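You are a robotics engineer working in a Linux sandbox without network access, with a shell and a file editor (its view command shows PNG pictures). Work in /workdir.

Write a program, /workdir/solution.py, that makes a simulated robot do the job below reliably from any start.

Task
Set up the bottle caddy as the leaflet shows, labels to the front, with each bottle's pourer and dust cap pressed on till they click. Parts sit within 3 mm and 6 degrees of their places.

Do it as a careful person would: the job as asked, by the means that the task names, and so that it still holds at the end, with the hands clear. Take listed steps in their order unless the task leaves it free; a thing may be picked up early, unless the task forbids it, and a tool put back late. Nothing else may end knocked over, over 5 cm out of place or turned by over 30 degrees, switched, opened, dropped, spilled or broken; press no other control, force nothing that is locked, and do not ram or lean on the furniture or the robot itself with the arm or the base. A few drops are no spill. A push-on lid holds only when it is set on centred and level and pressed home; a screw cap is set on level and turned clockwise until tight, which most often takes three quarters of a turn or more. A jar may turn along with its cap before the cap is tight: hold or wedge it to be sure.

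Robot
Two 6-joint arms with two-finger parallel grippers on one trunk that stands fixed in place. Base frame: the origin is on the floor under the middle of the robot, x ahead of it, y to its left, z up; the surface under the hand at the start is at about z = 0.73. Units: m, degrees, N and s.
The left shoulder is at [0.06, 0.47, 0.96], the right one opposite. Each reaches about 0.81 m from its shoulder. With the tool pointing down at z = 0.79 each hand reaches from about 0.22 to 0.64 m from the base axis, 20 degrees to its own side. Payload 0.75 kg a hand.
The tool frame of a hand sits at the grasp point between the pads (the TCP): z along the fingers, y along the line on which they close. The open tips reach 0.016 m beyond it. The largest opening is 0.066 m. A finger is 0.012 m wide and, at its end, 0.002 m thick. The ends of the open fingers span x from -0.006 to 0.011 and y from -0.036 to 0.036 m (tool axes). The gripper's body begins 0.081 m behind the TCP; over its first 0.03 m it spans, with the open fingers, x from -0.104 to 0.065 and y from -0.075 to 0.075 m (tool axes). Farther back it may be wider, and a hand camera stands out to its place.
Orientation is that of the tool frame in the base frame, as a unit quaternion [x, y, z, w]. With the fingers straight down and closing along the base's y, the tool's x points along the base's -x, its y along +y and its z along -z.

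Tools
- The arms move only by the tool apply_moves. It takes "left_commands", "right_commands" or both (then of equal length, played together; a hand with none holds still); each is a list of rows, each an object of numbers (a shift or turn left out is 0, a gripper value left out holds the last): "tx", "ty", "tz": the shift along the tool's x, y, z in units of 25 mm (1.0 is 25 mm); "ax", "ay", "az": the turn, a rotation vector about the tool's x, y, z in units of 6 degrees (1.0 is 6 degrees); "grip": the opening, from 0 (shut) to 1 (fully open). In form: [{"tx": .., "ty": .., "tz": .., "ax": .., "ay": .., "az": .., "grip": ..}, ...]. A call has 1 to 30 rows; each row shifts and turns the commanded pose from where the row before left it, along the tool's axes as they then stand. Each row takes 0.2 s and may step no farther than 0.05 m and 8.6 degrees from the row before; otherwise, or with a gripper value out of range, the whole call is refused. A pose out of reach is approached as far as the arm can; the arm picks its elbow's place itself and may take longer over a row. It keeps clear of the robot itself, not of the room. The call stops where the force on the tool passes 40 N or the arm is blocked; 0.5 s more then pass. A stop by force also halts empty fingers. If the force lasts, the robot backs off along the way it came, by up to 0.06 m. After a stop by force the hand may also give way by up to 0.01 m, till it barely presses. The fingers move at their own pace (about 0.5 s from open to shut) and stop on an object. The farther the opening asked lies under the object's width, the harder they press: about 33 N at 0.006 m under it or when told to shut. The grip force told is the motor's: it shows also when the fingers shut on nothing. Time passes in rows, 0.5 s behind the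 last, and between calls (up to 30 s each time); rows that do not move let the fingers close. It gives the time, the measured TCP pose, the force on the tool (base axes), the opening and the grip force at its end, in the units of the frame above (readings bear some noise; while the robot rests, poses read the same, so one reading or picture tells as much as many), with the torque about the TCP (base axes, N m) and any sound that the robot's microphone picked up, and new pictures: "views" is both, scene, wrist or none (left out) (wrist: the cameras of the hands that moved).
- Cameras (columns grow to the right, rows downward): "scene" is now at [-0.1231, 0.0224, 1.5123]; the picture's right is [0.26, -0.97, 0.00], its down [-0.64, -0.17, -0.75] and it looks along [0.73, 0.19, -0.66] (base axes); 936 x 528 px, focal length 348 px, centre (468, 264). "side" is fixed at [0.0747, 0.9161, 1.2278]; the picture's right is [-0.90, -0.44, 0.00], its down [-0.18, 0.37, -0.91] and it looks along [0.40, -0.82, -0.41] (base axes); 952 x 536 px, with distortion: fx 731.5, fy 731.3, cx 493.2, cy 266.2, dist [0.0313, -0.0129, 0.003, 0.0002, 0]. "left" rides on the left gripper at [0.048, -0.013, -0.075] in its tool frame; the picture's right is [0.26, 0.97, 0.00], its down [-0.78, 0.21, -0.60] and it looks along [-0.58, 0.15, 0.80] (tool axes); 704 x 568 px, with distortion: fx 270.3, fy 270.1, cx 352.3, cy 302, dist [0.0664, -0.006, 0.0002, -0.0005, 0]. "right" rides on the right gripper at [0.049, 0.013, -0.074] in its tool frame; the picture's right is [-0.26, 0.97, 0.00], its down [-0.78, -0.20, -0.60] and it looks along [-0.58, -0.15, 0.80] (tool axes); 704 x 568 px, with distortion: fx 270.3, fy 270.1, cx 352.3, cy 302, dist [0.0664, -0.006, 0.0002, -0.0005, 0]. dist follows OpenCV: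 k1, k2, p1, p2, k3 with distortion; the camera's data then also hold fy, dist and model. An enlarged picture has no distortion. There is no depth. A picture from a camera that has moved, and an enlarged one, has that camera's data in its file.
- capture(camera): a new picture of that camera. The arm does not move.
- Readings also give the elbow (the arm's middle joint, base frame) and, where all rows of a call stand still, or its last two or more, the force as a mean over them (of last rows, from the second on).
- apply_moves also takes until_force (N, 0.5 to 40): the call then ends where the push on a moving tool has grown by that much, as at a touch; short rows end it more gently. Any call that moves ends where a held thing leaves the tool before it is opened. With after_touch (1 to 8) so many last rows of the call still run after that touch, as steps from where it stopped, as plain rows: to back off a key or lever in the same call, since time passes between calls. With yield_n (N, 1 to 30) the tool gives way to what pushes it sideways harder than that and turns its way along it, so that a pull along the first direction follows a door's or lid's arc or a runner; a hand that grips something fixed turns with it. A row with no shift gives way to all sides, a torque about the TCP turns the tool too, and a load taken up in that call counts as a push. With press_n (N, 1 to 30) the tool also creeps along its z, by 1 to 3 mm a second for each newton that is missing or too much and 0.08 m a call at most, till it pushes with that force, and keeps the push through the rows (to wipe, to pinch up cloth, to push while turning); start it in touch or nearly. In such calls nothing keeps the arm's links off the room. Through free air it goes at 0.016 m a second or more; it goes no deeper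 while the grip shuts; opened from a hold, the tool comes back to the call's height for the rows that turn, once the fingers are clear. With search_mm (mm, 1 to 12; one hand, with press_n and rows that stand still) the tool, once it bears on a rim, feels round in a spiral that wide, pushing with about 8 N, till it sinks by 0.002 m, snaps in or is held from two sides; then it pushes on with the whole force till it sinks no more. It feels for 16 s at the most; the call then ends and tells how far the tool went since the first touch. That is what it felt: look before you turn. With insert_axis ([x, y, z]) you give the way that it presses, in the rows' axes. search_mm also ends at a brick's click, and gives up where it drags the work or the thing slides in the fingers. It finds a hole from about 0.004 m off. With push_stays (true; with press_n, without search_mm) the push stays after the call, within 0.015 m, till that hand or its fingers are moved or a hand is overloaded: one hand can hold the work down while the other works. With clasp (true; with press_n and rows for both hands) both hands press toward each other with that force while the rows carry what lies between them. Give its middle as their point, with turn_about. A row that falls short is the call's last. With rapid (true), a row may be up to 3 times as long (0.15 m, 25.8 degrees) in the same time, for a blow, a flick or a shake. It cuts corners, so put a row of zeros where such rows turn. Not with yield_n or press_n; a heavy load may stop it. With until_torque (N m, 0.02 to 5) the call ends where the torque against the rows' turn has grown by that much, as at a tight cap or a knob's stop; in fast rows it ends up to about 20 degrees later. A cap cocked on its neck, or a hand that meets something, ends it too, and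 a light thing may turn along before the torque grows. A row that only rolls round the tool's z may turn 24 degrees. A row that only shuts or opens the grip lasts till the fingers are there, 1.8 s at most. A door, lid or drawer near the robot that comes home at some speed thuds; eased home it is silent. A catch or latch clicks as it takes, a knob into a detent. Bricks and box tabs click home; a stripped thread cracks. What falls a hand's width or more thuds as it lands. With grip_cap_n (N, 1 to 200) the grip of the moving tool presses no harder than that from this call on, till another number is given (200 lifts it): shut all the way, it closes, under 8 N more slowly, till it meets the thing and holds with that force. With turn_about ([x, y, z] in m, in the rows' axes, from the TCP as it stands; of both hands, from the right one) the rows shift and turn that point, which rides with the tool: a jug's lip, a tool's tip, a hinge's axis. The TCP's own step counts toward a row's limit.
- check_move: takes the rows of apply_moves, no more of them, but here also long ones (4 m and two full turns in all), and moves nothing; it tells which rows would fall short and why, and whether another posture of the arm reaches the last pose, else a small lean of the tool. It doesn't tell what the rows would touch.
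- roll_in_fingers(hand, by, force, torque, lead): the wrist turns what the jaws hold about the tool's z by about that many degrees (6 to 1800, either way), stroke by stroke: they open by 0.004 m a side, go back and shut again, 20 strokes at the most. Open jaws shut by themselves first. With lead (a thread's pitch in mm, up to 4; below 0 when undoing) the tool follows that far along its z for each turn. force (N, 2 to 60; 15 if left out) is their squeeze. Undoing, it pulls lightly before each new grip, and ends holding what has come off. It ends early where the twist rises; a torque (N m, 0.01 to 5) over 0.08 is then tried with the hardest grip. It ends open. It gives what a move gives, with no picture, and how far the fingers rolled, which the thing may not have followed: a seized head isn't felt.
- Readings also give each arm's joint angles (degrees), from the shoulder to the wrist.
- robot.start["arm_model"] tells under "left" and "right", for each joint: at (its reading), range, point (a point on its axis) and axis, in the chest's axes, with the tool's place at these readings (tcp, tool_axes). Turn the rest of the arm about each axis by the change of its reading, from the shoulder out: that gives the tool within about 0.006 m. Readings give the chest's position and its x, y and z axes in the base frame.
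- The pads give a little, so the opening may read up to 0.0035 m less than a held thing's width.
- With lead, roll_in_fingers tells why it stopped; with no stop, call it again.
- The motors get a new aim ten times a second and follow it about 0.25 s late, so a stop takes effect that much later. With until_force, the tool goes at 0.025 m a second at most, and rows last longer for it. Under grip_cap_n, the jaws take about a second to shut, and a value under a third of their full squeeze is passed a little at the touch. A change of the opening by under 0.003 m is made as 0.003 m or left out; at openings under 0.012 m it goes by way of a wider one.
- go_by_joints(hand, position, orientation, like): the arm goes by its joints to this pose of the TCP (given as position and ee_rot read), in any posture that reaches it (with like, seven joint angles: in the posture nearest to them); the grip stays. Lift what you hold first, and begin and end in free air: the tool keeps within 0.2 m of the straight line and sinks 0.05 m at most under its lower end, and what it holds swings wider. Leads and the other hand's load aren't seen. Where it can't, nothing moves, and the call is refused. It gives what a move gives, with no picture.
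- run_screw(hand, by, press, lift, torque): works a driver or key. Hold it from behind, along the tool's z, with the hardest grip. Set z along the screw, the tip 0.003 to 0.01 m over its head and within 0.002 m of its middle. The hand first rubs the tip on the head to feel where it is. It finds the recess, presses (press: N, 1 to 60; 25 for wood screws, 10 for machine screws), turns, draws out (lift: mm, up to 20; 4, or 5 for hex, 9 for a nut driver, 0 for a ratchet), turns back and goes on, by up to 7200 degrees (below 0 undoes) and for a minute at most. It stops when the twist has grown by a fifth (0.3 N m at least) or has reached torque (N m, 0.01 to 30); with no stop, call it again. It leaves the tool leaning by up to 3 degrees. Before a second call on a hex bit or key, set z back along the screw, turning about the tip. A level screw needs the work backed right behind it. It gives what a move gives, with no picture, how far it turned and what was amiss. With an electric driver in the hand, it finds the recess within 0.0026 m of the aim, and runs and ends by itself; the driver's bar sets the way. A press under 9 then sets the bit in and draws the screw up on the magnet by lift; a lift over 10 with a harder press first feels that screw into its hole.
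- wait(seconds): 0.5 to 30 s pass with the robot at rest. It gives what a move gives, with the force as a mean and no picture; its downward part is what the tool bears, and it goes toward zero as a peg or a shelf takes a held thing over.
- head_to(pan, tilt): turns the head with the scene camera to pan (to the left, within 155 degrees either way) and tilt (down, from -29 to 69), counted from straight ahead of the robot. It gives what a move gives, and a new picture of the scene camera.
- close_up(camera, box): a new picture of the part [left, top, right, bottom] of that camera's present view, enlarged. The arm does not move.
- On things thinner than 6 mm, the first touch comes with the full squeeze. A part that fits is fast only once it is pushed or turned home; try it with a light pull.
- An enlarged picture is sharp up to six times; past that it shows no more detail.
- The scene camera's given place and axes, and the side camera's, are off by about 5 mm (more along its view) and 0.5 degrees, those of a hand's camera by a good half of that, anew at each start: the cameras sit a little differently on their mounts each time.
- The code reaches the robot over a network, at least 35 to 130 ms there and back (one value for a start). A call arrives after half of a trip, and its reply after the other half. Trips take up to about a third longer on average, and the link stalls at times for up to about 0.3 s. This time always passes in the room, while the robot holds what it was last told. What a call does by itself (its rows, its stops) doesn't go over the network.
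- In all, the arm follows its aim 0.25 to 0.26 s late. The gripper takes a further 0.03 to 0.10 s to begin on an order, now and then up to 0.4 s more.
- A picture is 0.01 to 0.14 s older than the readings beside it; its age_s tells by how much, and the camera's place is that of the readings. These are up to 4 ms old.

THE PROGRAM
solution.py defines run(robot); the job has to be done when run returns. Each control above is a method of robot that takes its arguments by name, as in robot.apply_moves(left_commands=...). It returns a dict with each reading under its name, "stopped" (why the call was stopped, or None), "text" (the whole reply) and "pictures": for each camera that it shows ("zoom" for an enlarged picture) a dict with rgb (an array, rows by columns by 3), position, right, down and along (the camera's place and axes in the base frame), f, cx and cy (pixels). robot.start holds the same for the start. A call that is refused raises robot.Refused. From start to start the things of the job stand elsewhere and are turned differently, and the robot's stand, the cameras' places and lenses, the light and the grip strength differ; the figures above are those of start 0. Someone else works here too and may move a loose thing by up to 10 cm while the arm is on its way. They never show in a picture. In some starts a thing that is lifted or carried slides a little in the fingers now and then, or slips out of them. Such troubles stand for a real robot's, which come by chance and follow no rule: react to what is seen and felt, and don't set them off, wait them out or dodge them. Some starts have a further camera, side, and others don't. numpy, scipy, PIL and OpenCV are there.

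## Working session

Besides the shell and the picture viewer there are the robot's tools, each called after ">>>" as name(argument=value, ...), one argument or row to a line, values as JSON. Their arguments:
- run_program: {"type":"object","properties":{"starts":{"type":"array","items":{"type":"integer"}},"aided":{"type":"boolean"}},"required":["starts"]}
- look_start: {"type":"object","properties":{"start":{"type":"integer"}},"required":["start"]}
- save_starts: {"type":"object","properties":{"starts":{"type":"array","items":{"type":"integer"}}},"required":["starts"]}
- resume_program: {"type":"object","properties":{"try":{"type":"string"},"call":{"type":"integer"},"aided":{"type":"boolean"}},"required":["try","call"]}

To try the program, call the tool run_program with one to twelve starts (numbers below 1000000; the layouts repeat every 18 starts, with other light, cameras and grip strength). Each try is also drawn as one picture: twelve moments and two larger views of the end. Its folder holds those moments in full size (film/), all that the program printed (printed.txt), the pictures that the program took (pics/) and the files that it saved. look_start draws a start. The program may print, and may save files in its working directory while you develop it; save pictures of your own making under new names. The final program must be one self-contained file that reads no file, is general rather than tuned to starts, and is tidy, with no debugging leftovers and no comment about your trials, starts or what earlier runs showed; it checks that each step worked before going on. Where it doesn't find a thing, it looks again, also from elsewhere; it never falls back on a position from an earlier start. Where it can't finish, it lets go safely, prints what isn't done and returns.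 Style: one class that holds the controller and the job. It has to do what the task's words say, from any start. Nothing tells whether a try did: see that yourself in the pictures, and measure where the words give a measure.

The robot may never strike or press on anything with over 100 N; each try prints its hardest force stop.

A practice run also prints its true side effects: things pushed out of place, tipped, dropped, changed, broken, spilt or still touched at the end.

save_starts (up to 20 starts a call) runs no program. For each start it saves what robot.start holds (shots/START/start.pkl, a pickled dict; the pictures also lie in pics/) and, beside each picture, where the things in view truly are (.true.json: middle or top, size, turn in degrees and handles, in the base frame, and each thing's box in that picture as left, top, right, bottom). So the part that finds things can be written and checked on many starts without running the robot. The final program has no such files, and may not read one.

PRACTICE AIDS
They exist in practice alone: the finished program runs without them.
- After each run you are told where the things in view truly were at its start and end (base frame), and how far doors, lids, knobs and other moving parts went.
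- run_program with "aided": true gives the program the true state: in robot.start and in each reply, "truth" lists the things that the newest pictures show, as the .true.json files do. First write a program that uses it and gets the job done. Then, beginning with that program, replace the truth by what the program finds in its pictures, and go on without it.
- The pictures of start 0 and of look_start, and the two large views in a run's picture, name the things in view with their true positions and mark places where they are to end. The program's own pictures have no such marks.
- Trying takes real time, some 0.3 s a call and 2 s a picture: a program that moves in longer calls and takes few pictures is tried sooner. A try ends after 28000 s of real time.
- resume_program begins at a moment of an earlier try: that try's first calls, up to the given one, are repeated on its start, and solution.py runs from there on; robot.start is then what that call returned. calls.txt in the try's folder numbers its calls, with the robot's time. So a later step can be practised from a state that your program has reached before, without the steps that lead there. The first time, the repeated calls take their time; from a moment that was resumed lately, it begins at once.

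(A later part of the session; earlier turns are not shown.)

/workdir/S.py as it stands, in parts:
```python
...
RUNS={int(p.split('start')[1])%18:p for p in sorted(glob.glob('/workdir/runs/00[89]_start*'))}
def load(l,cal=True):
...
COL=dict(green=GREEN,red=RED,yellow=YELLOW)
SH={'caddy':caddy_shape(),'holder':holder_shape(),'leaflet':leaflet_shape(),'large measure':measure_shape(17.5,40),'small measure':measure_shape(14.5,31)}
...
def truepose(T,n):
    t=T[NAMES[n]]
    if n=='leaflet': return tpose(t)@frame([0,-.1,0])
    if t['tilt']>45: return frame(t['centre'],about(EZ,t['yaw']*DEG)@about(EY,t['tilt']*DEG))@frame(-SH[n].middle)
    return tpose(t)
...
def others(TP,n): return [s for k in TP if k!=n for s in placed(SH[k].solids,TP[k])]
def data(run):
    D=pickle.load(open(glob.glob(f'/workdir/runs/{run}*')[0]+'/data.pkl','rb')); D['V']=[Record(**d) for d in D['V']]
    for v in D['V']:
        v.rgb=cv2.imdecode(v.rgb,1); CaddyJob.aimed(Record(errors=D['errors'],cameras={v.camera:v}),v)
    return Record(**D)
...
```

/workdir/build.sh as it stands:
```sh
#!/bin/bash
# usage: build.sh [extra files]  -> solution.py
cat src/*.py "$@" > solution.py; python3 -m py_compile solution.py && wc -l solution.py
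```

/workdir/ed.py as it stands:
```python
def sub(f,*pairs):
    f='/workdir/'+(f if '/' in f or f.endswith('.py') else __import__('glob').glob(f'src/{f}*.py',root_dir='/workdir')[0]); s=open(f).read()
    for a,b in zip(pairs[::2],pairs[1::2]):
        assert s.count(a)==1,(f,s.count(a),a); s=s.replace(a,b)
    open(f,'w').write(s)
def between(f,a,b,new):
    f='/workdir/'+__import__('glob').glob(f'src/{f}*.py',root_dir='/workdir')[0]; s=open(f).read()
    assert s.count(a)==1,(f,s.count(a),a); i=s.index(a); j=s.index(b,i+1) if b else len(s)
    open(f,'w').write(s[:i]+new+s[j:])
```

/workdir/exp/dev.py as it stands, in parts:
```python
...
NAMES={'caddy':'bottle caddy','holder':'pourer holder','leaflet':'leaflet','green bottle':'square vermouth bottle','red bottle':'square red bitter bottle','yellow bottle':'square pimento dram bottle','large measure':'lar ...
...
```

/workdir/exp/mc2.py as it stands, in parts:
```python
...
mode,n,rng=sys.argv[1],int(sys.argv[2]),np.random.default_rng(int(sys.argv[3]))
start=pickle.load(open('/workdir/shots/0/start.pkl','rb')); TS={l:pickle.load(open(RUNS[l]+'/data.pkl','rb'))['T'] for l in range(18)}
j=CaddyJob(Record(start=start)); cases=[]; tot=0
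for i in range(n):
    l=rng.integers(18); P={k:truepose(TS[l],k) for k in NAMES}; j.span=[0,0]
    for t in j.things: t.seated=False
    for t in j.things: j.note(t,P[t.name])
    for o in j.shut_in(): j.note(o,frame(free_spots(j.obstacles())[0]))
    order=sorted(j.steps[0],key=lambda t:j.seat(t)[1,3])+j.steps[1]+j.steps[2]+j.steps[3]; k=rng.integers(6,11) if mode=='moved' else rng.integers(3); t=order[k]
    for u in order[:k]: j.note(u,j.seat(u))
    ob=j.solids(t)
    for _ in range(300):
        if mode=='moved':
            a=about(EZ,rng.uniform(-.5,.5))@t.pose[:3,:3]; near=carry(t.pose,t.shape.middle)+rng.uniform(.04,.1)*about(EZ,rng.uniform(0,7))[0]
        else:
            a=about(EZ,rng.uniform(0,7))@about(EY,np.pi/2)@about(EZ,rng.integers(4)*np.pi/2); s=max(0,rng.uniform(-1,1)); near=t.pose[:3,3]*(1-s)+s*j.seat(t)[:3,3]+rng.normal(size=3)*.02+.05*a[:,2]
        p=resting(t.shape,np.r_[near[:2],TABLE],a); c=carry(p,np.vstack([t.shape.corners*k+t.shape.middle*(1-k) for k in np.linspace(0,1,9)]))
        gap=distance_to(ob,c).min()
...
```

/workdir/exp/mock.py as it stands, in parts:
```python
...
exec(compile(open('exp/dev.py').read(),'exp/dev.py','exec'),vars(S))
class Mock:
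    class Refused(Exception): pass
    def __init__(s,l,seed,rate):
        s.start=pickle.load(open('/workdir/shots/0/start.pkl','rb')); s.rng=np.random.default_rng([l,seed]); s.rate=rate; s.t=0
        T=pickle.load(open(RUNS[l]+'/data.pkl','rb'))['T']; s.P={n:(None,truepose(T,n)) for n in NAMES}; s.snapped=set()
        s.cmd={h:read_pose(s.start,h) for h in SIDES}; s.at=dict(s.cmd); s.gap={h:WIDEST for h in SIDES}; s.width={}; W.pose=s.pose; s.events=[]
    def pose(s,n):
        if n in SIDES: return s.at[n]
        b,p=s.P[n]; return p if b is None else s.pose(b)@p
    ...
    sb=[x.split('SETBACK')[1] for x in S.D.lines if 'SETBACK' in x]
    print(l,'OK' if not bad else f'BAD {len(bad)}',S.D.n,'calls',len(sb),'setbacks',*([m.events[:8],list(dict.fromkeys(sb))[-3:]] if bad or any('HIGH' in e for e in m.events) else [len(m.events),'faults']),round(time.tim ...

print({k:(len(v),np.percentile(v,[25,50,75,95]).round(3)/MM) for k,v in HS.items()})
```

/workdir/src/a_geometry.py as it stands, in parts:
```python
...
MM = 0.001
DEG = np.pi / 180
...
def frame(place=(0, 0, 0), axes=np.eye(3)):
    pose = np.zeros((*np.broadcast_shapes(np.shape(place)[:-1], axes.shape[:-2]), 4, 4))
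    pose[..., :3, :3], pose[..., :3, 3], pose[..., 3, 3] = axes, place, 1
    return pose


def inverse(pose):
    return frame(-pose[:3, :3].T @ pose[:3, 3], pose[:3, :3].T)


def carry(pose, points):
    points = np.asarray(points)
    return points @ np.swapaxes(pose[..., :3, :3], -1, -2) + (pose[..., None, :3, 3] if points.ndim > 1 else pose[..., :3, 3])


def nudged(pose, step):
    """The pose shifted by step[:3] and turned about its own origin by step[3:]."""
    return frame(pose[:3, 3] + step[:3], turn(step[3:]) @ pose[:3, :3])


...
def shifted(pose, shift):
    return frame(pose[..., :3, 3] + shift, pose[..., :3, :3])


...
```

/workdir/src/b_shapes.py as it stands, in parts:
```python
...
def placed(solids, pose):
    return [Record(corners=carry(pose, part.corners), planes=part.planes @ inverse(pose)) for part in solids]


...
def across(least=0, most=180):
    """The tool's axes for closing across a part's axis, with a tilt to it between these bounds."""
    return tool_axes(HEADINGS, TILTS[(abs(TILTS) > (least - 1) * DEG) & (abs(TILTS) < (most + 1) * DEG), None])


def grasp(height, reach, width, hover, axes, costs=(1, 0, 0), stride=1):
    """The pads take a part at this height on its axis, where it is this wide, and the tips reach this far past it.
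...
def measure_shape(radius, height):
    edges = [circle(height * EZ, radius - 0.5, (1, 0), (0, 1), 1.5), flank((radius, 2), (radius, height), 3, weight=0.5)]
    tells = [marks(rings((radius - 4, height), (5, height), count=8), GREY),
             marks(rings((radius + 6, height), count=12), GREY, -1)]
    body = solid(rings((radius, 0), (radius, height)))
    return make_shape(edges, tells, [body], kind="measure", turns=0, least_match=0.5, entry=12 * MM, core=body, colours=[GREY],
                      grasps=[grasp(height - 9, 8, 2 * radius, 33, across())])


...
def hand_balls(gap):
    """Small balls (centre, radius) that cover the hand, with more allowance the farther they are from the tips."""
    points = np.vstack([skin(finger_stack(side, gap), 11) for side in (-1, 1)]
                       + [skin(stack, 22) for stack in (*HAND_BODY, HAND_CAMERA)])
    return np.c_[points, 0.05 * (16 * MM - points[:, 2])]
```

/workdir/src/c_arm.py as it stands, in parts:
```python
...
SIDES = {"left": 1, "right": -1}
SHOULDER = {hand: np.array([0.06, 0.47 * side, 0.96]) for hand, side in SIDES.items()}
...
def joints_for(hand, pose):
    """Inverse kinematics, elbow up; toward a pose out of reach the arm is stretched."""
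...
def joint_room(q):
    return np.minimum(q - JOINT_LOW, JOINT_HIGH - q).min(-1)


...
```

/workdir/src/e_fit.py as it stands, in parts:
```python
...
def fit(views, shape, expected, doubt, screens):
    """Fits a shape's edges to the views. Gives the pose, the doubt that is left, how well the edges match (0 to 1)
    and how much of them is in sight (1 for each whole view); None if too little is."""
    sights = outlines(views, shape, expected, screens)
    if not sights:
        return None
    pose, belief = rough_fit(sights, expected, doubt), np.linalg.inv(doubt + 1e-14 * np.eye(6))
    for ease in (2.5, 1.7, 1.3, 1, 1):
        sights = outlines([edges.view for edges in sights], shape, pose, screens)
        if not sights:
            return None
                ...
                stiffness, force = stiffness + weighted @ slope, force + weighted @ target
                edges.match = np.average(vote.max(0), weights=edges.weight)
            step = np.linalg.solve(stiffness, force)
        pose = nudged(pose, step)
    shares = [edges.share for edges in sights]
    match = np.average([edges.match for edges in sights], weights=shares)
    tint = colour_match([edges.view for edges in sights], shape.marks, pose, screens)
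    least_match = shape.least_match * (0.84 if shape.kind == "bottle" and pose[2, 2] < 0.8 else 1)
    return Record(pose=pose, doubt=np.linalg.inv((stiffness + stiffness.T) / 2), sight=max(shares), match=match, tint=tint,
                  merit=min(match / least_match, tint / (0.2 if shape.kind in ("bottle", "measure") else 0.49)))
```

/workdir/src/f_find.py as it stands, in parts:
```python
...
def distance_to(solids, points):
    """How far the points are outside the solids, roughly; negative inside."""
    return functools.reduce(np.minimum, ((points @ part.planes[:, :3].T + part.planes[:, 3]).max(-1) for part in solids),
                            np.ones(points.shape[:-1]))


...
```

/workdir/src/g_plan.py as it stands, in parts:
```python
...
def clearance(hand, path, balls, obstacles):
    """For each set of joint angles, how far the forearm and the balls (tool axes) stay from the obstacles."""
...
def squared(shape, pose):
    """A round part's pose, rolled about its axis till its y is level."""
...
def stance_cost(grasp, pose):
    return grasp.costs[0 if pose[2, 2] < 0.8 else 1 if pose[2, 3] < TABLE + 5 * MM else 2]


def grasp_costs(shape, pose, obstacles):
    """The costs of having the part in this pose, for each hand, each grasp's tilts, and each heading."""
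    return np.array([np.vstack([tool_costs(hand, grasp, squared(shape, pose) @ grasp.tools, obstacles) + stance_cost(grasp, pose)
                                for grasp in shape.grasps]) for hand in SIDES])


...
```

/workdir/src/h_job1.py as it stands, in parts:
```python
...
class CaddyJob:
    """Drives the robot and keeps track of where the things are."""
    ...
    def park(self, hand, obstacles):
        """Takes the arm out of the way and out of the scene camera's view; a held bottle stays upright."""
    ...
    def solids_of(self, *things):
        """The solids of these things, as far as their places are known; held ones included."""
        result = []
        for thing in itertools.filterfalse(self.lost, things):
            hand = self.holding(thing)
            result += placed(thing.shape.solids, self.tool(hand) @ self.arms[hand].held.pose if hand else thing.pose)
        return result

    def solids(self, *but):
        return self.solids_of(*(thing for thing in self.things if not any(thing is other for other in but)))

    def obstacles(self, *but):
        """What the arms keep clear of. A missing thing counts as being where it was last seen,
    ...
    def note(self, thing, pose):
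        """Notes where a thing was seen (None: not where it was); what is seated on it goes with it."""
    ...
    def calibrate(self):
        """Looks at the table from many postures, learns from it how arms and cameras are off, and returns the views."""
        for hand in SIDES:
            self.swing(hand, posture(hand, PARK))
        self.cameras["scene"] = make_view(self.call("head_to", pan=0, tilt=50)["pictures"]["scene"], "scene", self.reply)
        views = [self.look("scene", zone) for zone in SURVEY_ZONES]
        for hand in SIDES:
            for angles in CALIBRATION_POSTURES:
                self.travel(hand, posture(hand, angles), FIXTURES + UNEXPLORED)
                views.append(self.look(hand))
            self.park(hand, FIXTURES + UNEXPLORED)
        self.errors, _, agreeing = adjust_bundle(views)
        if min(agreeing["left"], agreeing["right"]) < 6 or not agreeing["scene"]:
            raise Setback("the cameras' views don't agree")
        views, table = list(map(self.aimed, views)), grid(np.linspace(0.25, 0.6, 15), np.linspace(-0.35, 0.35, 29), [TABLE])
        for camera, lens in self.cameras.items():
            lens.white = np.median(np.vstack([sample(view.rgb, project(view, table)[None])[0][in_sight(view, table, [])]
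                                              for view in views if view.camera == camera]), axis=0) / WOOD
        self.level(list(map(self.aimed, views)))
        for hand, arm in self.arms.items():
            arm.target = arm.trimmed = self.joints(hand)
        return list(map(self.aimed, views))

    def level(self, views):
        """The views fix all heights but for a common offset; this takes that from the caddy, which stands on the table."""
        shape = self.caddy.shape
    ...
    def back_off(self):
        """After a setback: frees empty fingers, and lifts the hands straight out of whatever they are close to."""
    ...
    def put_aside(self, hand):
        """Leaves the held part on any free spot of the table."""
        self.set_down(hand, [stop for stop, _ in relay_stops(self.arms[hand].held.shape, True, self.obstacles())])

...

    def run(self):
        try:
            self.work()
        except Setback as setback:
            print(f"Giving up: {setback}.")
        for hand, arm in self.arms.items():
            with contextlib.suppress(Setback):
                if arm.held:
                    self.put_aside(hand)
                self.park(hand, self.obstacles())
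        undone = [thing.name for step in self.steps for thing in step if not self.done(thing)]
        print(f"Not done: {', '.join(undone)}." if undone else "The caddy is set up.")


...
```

```bash
cd /workdir && cat > /tmp/e.py <<'E'
from ed import *
sub('e_','doubt=np.linalg.inv((stiffness + stiffness.T) / 2), ','','''Gives the pose, the doubt that is left, how well the edges match (0 to 1)
    and how much of them is in sight (1 for each whole view); None if too little is."""''','''Gives the pose, how much of the edges is in sight, how well they and the colours
    match (each 0 to 1), and a merit, which is above 1 for a good fit; None if too little is in sight."""''')
sub('h_','''        for hand, arm in self.arms.items():
            with contextlib.suppress(Setback):
                if arm.held:
                    self.put_aside(hand)
                self.park(hand, self.obstacles())
        undone''','''        self.withdraw()
        undone''','''    def run(self):
''','''    def withdraw(self):
        """Sets down what is still held, and takes both arms out of the way."""
        for hand in [*SIDES] * 3:
            try:
                if self.arms[hand].held:
                    self.put_aside(hand)
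                self.park(hand, self.obstacles())
            except Setback:
                self.back_off()

    def run(self):
''')
sub('exp/mock.py',"T=pickle.load(open(RUNS[l]+'/data.pkl','rb'))['T']; s.P={n:(None,truepose(T,n)) for n in NAMES};","s.P={n:(None,p) for n,p in layout(l).items()};",
"class Mock:","""TS={l:pickle.load(open(RUNS[l]+'/data.pkl','rb'))['T'] for l in range(18)}
def layout(l):
    if l<18: return {n:truepose(TS[l],n) for n in NAMES}
    r=np.random.default_rng(l); off={k:np.r_[np.array(T['green mailer left inner wall']['centre'][:2]),0] for k,T in TS.items()}; o=off[r.integers(18)]
    groups=[['leaflet'],['caddy'],['holder']+[c+' pourer' for c in COL]]+[[c+' '+k] for k in('bottle','cap') for c in COL]+[['large measure'],['small measure']]
    while 1:
        P={}
        for g in groups:
            for _ in range(40):
                k=r.integers(18); Q={n:shifted(truepose(TS[k],n),o-off[k]) for n in g}; c=frame(Q[g[0]][:3,3]); j=.2 if g==['leaflet'] else 1
                M=nudged(c,np.r_[r.normal(size=2)*.01*j,0,0,0,r.normal()*(25 if 'bottle' in g[0] or 'cap' in g[0] else 3)*DEG*j])@inverse(c); Q={n:M@p for n,p in Q.items()}
                sh=SH[g[0]]; pts=carry(Q[g[0]],np.vstack([sh.corners*t+np.roll(sh.corners,s,0)*(1-t) for t in np.linspace(0,1,7) for s in(1,2,3,4)]))
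                if distance_to(others(P,''),pts).min()>18*MM: P.update(Q); break
            else: break
        else: return P
class Mock:""","""s',flush=True)

print({k""","""s',*[(n,(carry(m.pose(n),SH[n].middle)[:2]/MM).round()) for n in dict.fromkeys(x.split(' the ')[1].split(' to ')[0] for x in sb if 'no grip' in x)],flush=True)

print({k""")
E
PYTHONPATH=. python3 /tmp/e.py; (./py exp/mock.py "range(100,150)" 1 0 > /tmp/m0 2>&1 & ./py exp/mock.py "range(150,200)" 1 0 > /tmp/m1 2>&1; wait); cat /tmp/m0 /tmp/m1 | grep -v "OK.* 0 setbacks"; cat /tmp/m0 /tmp/m1 | wc -l
```

```text
117 BAD 1 320 calls 8 setbacks [] [' no grip brings the small measure to its place'] 12 s ('small measure', array([671., -54.]))
122 BAD 1 264 calls 8 setbacks [] [' no grip brings the small measure to its place'] 8 s ('small measure', array([ 594.,   30.]))
134 BAD 1 268 calls 8 setbacks [] [' no grip brings the small measure to its place'] 7 s ('small measure', array([656.,  -3.]))
{'bottle': (5268, array([ 60.,  64.,  69.,  92.])), 'pourer': (4726, array([ 100.,  143.,  189.,  209.])), 'cap': (6677, array([  72.,  139.,  217.,  231.])), 'measure': (4013, array([  62.,   82.,  103.,  146.]))}
192 BAD 1 264 calls 8 setbacks [] [' no grip brings the small measure to its place'] 7 s ('small measure', array([668., -14.]))
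193 BAD 1 265 calls 8 setbacks [] [' no grip brings the large measure to its place'] 9 s ('large measure', array([ 652.,    4.]))
{'bottle': (5106, array([ 60.,  64.,  68.,  89.])), 'pourer': (4881, array([  99.,  141.,  188.,  208.])), 'cap': (6770, array([  73.,  132.,  217.,  227.])), 'measure': (4278, array([  62.,   82.,  101.,  122.]))}
102
```

```bash
cd /workdir && cat > exp/t6.py <<'E'
import sys; sys.argv=['',"[]",0,0]
exec(open('exp/mock.py').read())
def gap(P,n):
    sh=SH[n]; pts=carry(P[n],sh.corners); d={k:distance_to(placed(SH[k].solids,P[k]),pts).min() for k in P if k!=n and 'pourer' not in k}; k=min(d,key=d.get); return round(d[k]/MM),k
def rr(P,n): return round(min(np.linalg.norm((carry(P[n],SH[n].middle)-s)[:2]) for s in SHOULDER.values())/MM)
Ls=[layout(l) for l in range(18)]
for kind in('bottle','cap','measure'):
    print(kind,sorted(gap(P,n) for P in Ls for n in P if n.endswith(kind))[:6],sorted(rr(P,n) for P in Ls for n in P if n.endswith(kind))[-6:])
print([ (gap(P,n),rr(P,n)) for P in Ls for n in P if n.endswith('measure') and rr(P,n)>600])
P=layout(122); print(gap(P,'small measure'),P['caddy'][:3,3],P['leaflet'][:3,3])
E
./py exp/t6.py; grep -n "pick\|SETB" /tmp/mock122.txt | head -4
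```

```text
{}
bottle [(17, 'caddy'), (19, 'caddy'), (20, 'red bottle'), (20, 'yellow bottle'), (20, 'yellow bottle'), (22, 'caddy')] [593, 605, 610, 611, 619, 639]
cap [(17, 'holder'), (18, 'leaflet'), (20, 'caddy'), (20, 'holder'), (20, 'holder'), (21, 'leaflet')] [659, 662, 671, 679, 685, 686]
measure [(22, 'green bottle'), (29, 'caddy'), (31, 'leaflet'), (32, 'caddy'), (32, 'leaflet'), (35, 'large measure')] [634, 638, 655, 671, 681, 693]
[((41, 'leaflet'), 638), ((22, 'green bottle'), 634), ((32, 'leaflet'), 671), ((50, 'caddy'), 693), ((44, 'caddy'), 655), ((29, 'caddy'), 681)]
(25, 'caddy') [ 0.5  0.   0.7] [ 0.6 -0.   0.7]
15:   2     0 pick yellow bottle
16:   4     6  fit#8004 pick yellow bottle [0.0 0.0 0.0 0.0 0.0 0.0] m 0.80 t 0.90 s 1
17:   4     6  fit#8005 pick yellow bottle [0.0 0.0 0.0 0.0 0.0 0.0] m 0.80 t 0.90 s 1
40:  22    41 pick red bottle
```

```bash
cd /workdir && python3 - <<'E'
from ed import *
sub('exp/mock.py',"pts).min()>18*MM: P.update(Q)","pts).min()>18*MM and (g==['leaflet'] or min(np.linalg.norm((carry(Q[g[0]],sh.middle)-s)[:2]) for s in SHOULDER.values())<.705): P.update(Q)")
E
cat > exp/t7.py <<'E'
import sys; A=sys.argv[1:]; sys.argv=['',"[]",0,0]
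exec(open('exp/mock.py').read())
j=CaddyJob(Record(start=pickle.load(open('/workdir/shots/0/start.pkl','rb')))); bad=[]
def why(t,ob):
    best=(-1,); p=t.pose
    for h in SIDES:
        for g in t.shape.grasps:
            if not np.isfinite(stance_cost(g,p)): continue
            T=(squared(t.shape,p)@g.tools)[:,::g.stride].reshape(-1,4,4); T=T[(abs(T[:,2,1])<.45)&(T[:,2,2]<-.05)]
            lo,hi=joints_for(h,T),joints_for(h,shifted(T,g.up)); ok=(np.minimum(joint_room(lo),joint_room(hi))>-2.5*DEG)&(abs(hi-lo).max(1)<35*DEG)
            if not ok.any(): continue
            c=np.minimum(*(clearance(h,q[ok],hand_balls(g.opening),ob) for q in(lo,hi))); b=c.argmax()
            if c[b]>best[0]:
                qs=[lo[ok][b],hi[ok][b]]; B=hand_balls(g.opening); who={u.name:clearance(h,qs,B,j.solids_of(u)).min() for u in j.things if u is not t}
                part={'arm':B[:0],'finger':B[B[:,2]>-.06],'body':B[B[:,2]<=-.06]}; part={k:clearance(h,qs,v,ob).min()-1e-6*(k=='arm') for k,v in part.items()}
                best=(c[b],h[0],min(who,key=who.get),min(part,key=part.get))
    return 'unreached' if best[0]==-1 else '%.0f %s %s/%s'%(best[0]/MM,*best[1:])
for l in eval(A[0]):
    P=layout(l); j.span=[0,0]
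    for t in j.things: j.note(t,P[t.name])
    for t in j.steps[2]+j.steps[3]:
        if t.pose[0,3]<.5: continue
        ob=j.obstacles(*j.parts)
        if grasp_costs(t.shape,t.pose,ob).min()>1e3:
            for u in j.parts:
                if u is not t: u.pose=None
            m=carry(t.pose,t.shape.middle); bad.append(l)
            print(l,t.name+'L'*int(t.pose[2,2]<.5),(m[:2]/MM).round(),'r%.0f'%(min(np.linalg.norm((m-s)[:2]) for s in SHOULDER.values())/MM),'gap %.0f'%(distance_to(j.solids(t),carry(t.pose,t.shape.corners)).min()/MM),why(t,ob),flush=True); break
print(bad)
E
./py exp/t7.py "range(100,700)"
```

```text
{}
122 small measure [ 594.   30.] r692 gap 25 -3 l caddy/finger
248 small measure [614. -49.] r696 gap 24 -5 r caddy/finger
498 small measure [607. -44.] r694 gap 23 -5 r caddy/finger
[122, 248, 498]
```

```bash
cd /workdir && python3 - <<'E'
from ed import *
sub('b_',"grasps=[grasp(height - 9, 8, 2 * radius, 33, across())])","""grasps=[grasp(height - 9, 8, 2 * radius, 33, across()),
                              grasp(height - 4, 8, 2 * radius, 33, across(0, 63), (np.inf, 6, 3))])""")
E
./py exp/t7.py "[122,248,498]"; (./py exp/mock.py "[122,248,498,*range(200,235)]" 1 0.01 > /tmp/m0 2>&1 & ./py exp/mock.py "range(250,285)" 1 0.01 > /tmp/m1 2>&1; wait); cat /tmp/m0 /tmp/m1 | grep -v "OK\|^{" | cut -c1-330; cat /tmp/m0 /tmp/m1 | wc -l
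```

```text
{}
[]
75
```

```bash
cd /workdir && ./build.sh exp/dev.py && df -h /workdir | tail -1 && du -sh runs
```

```text
2052 solution.py
/dev/vda        252G  8.6G   73G  11% /
7.0G	runs
```

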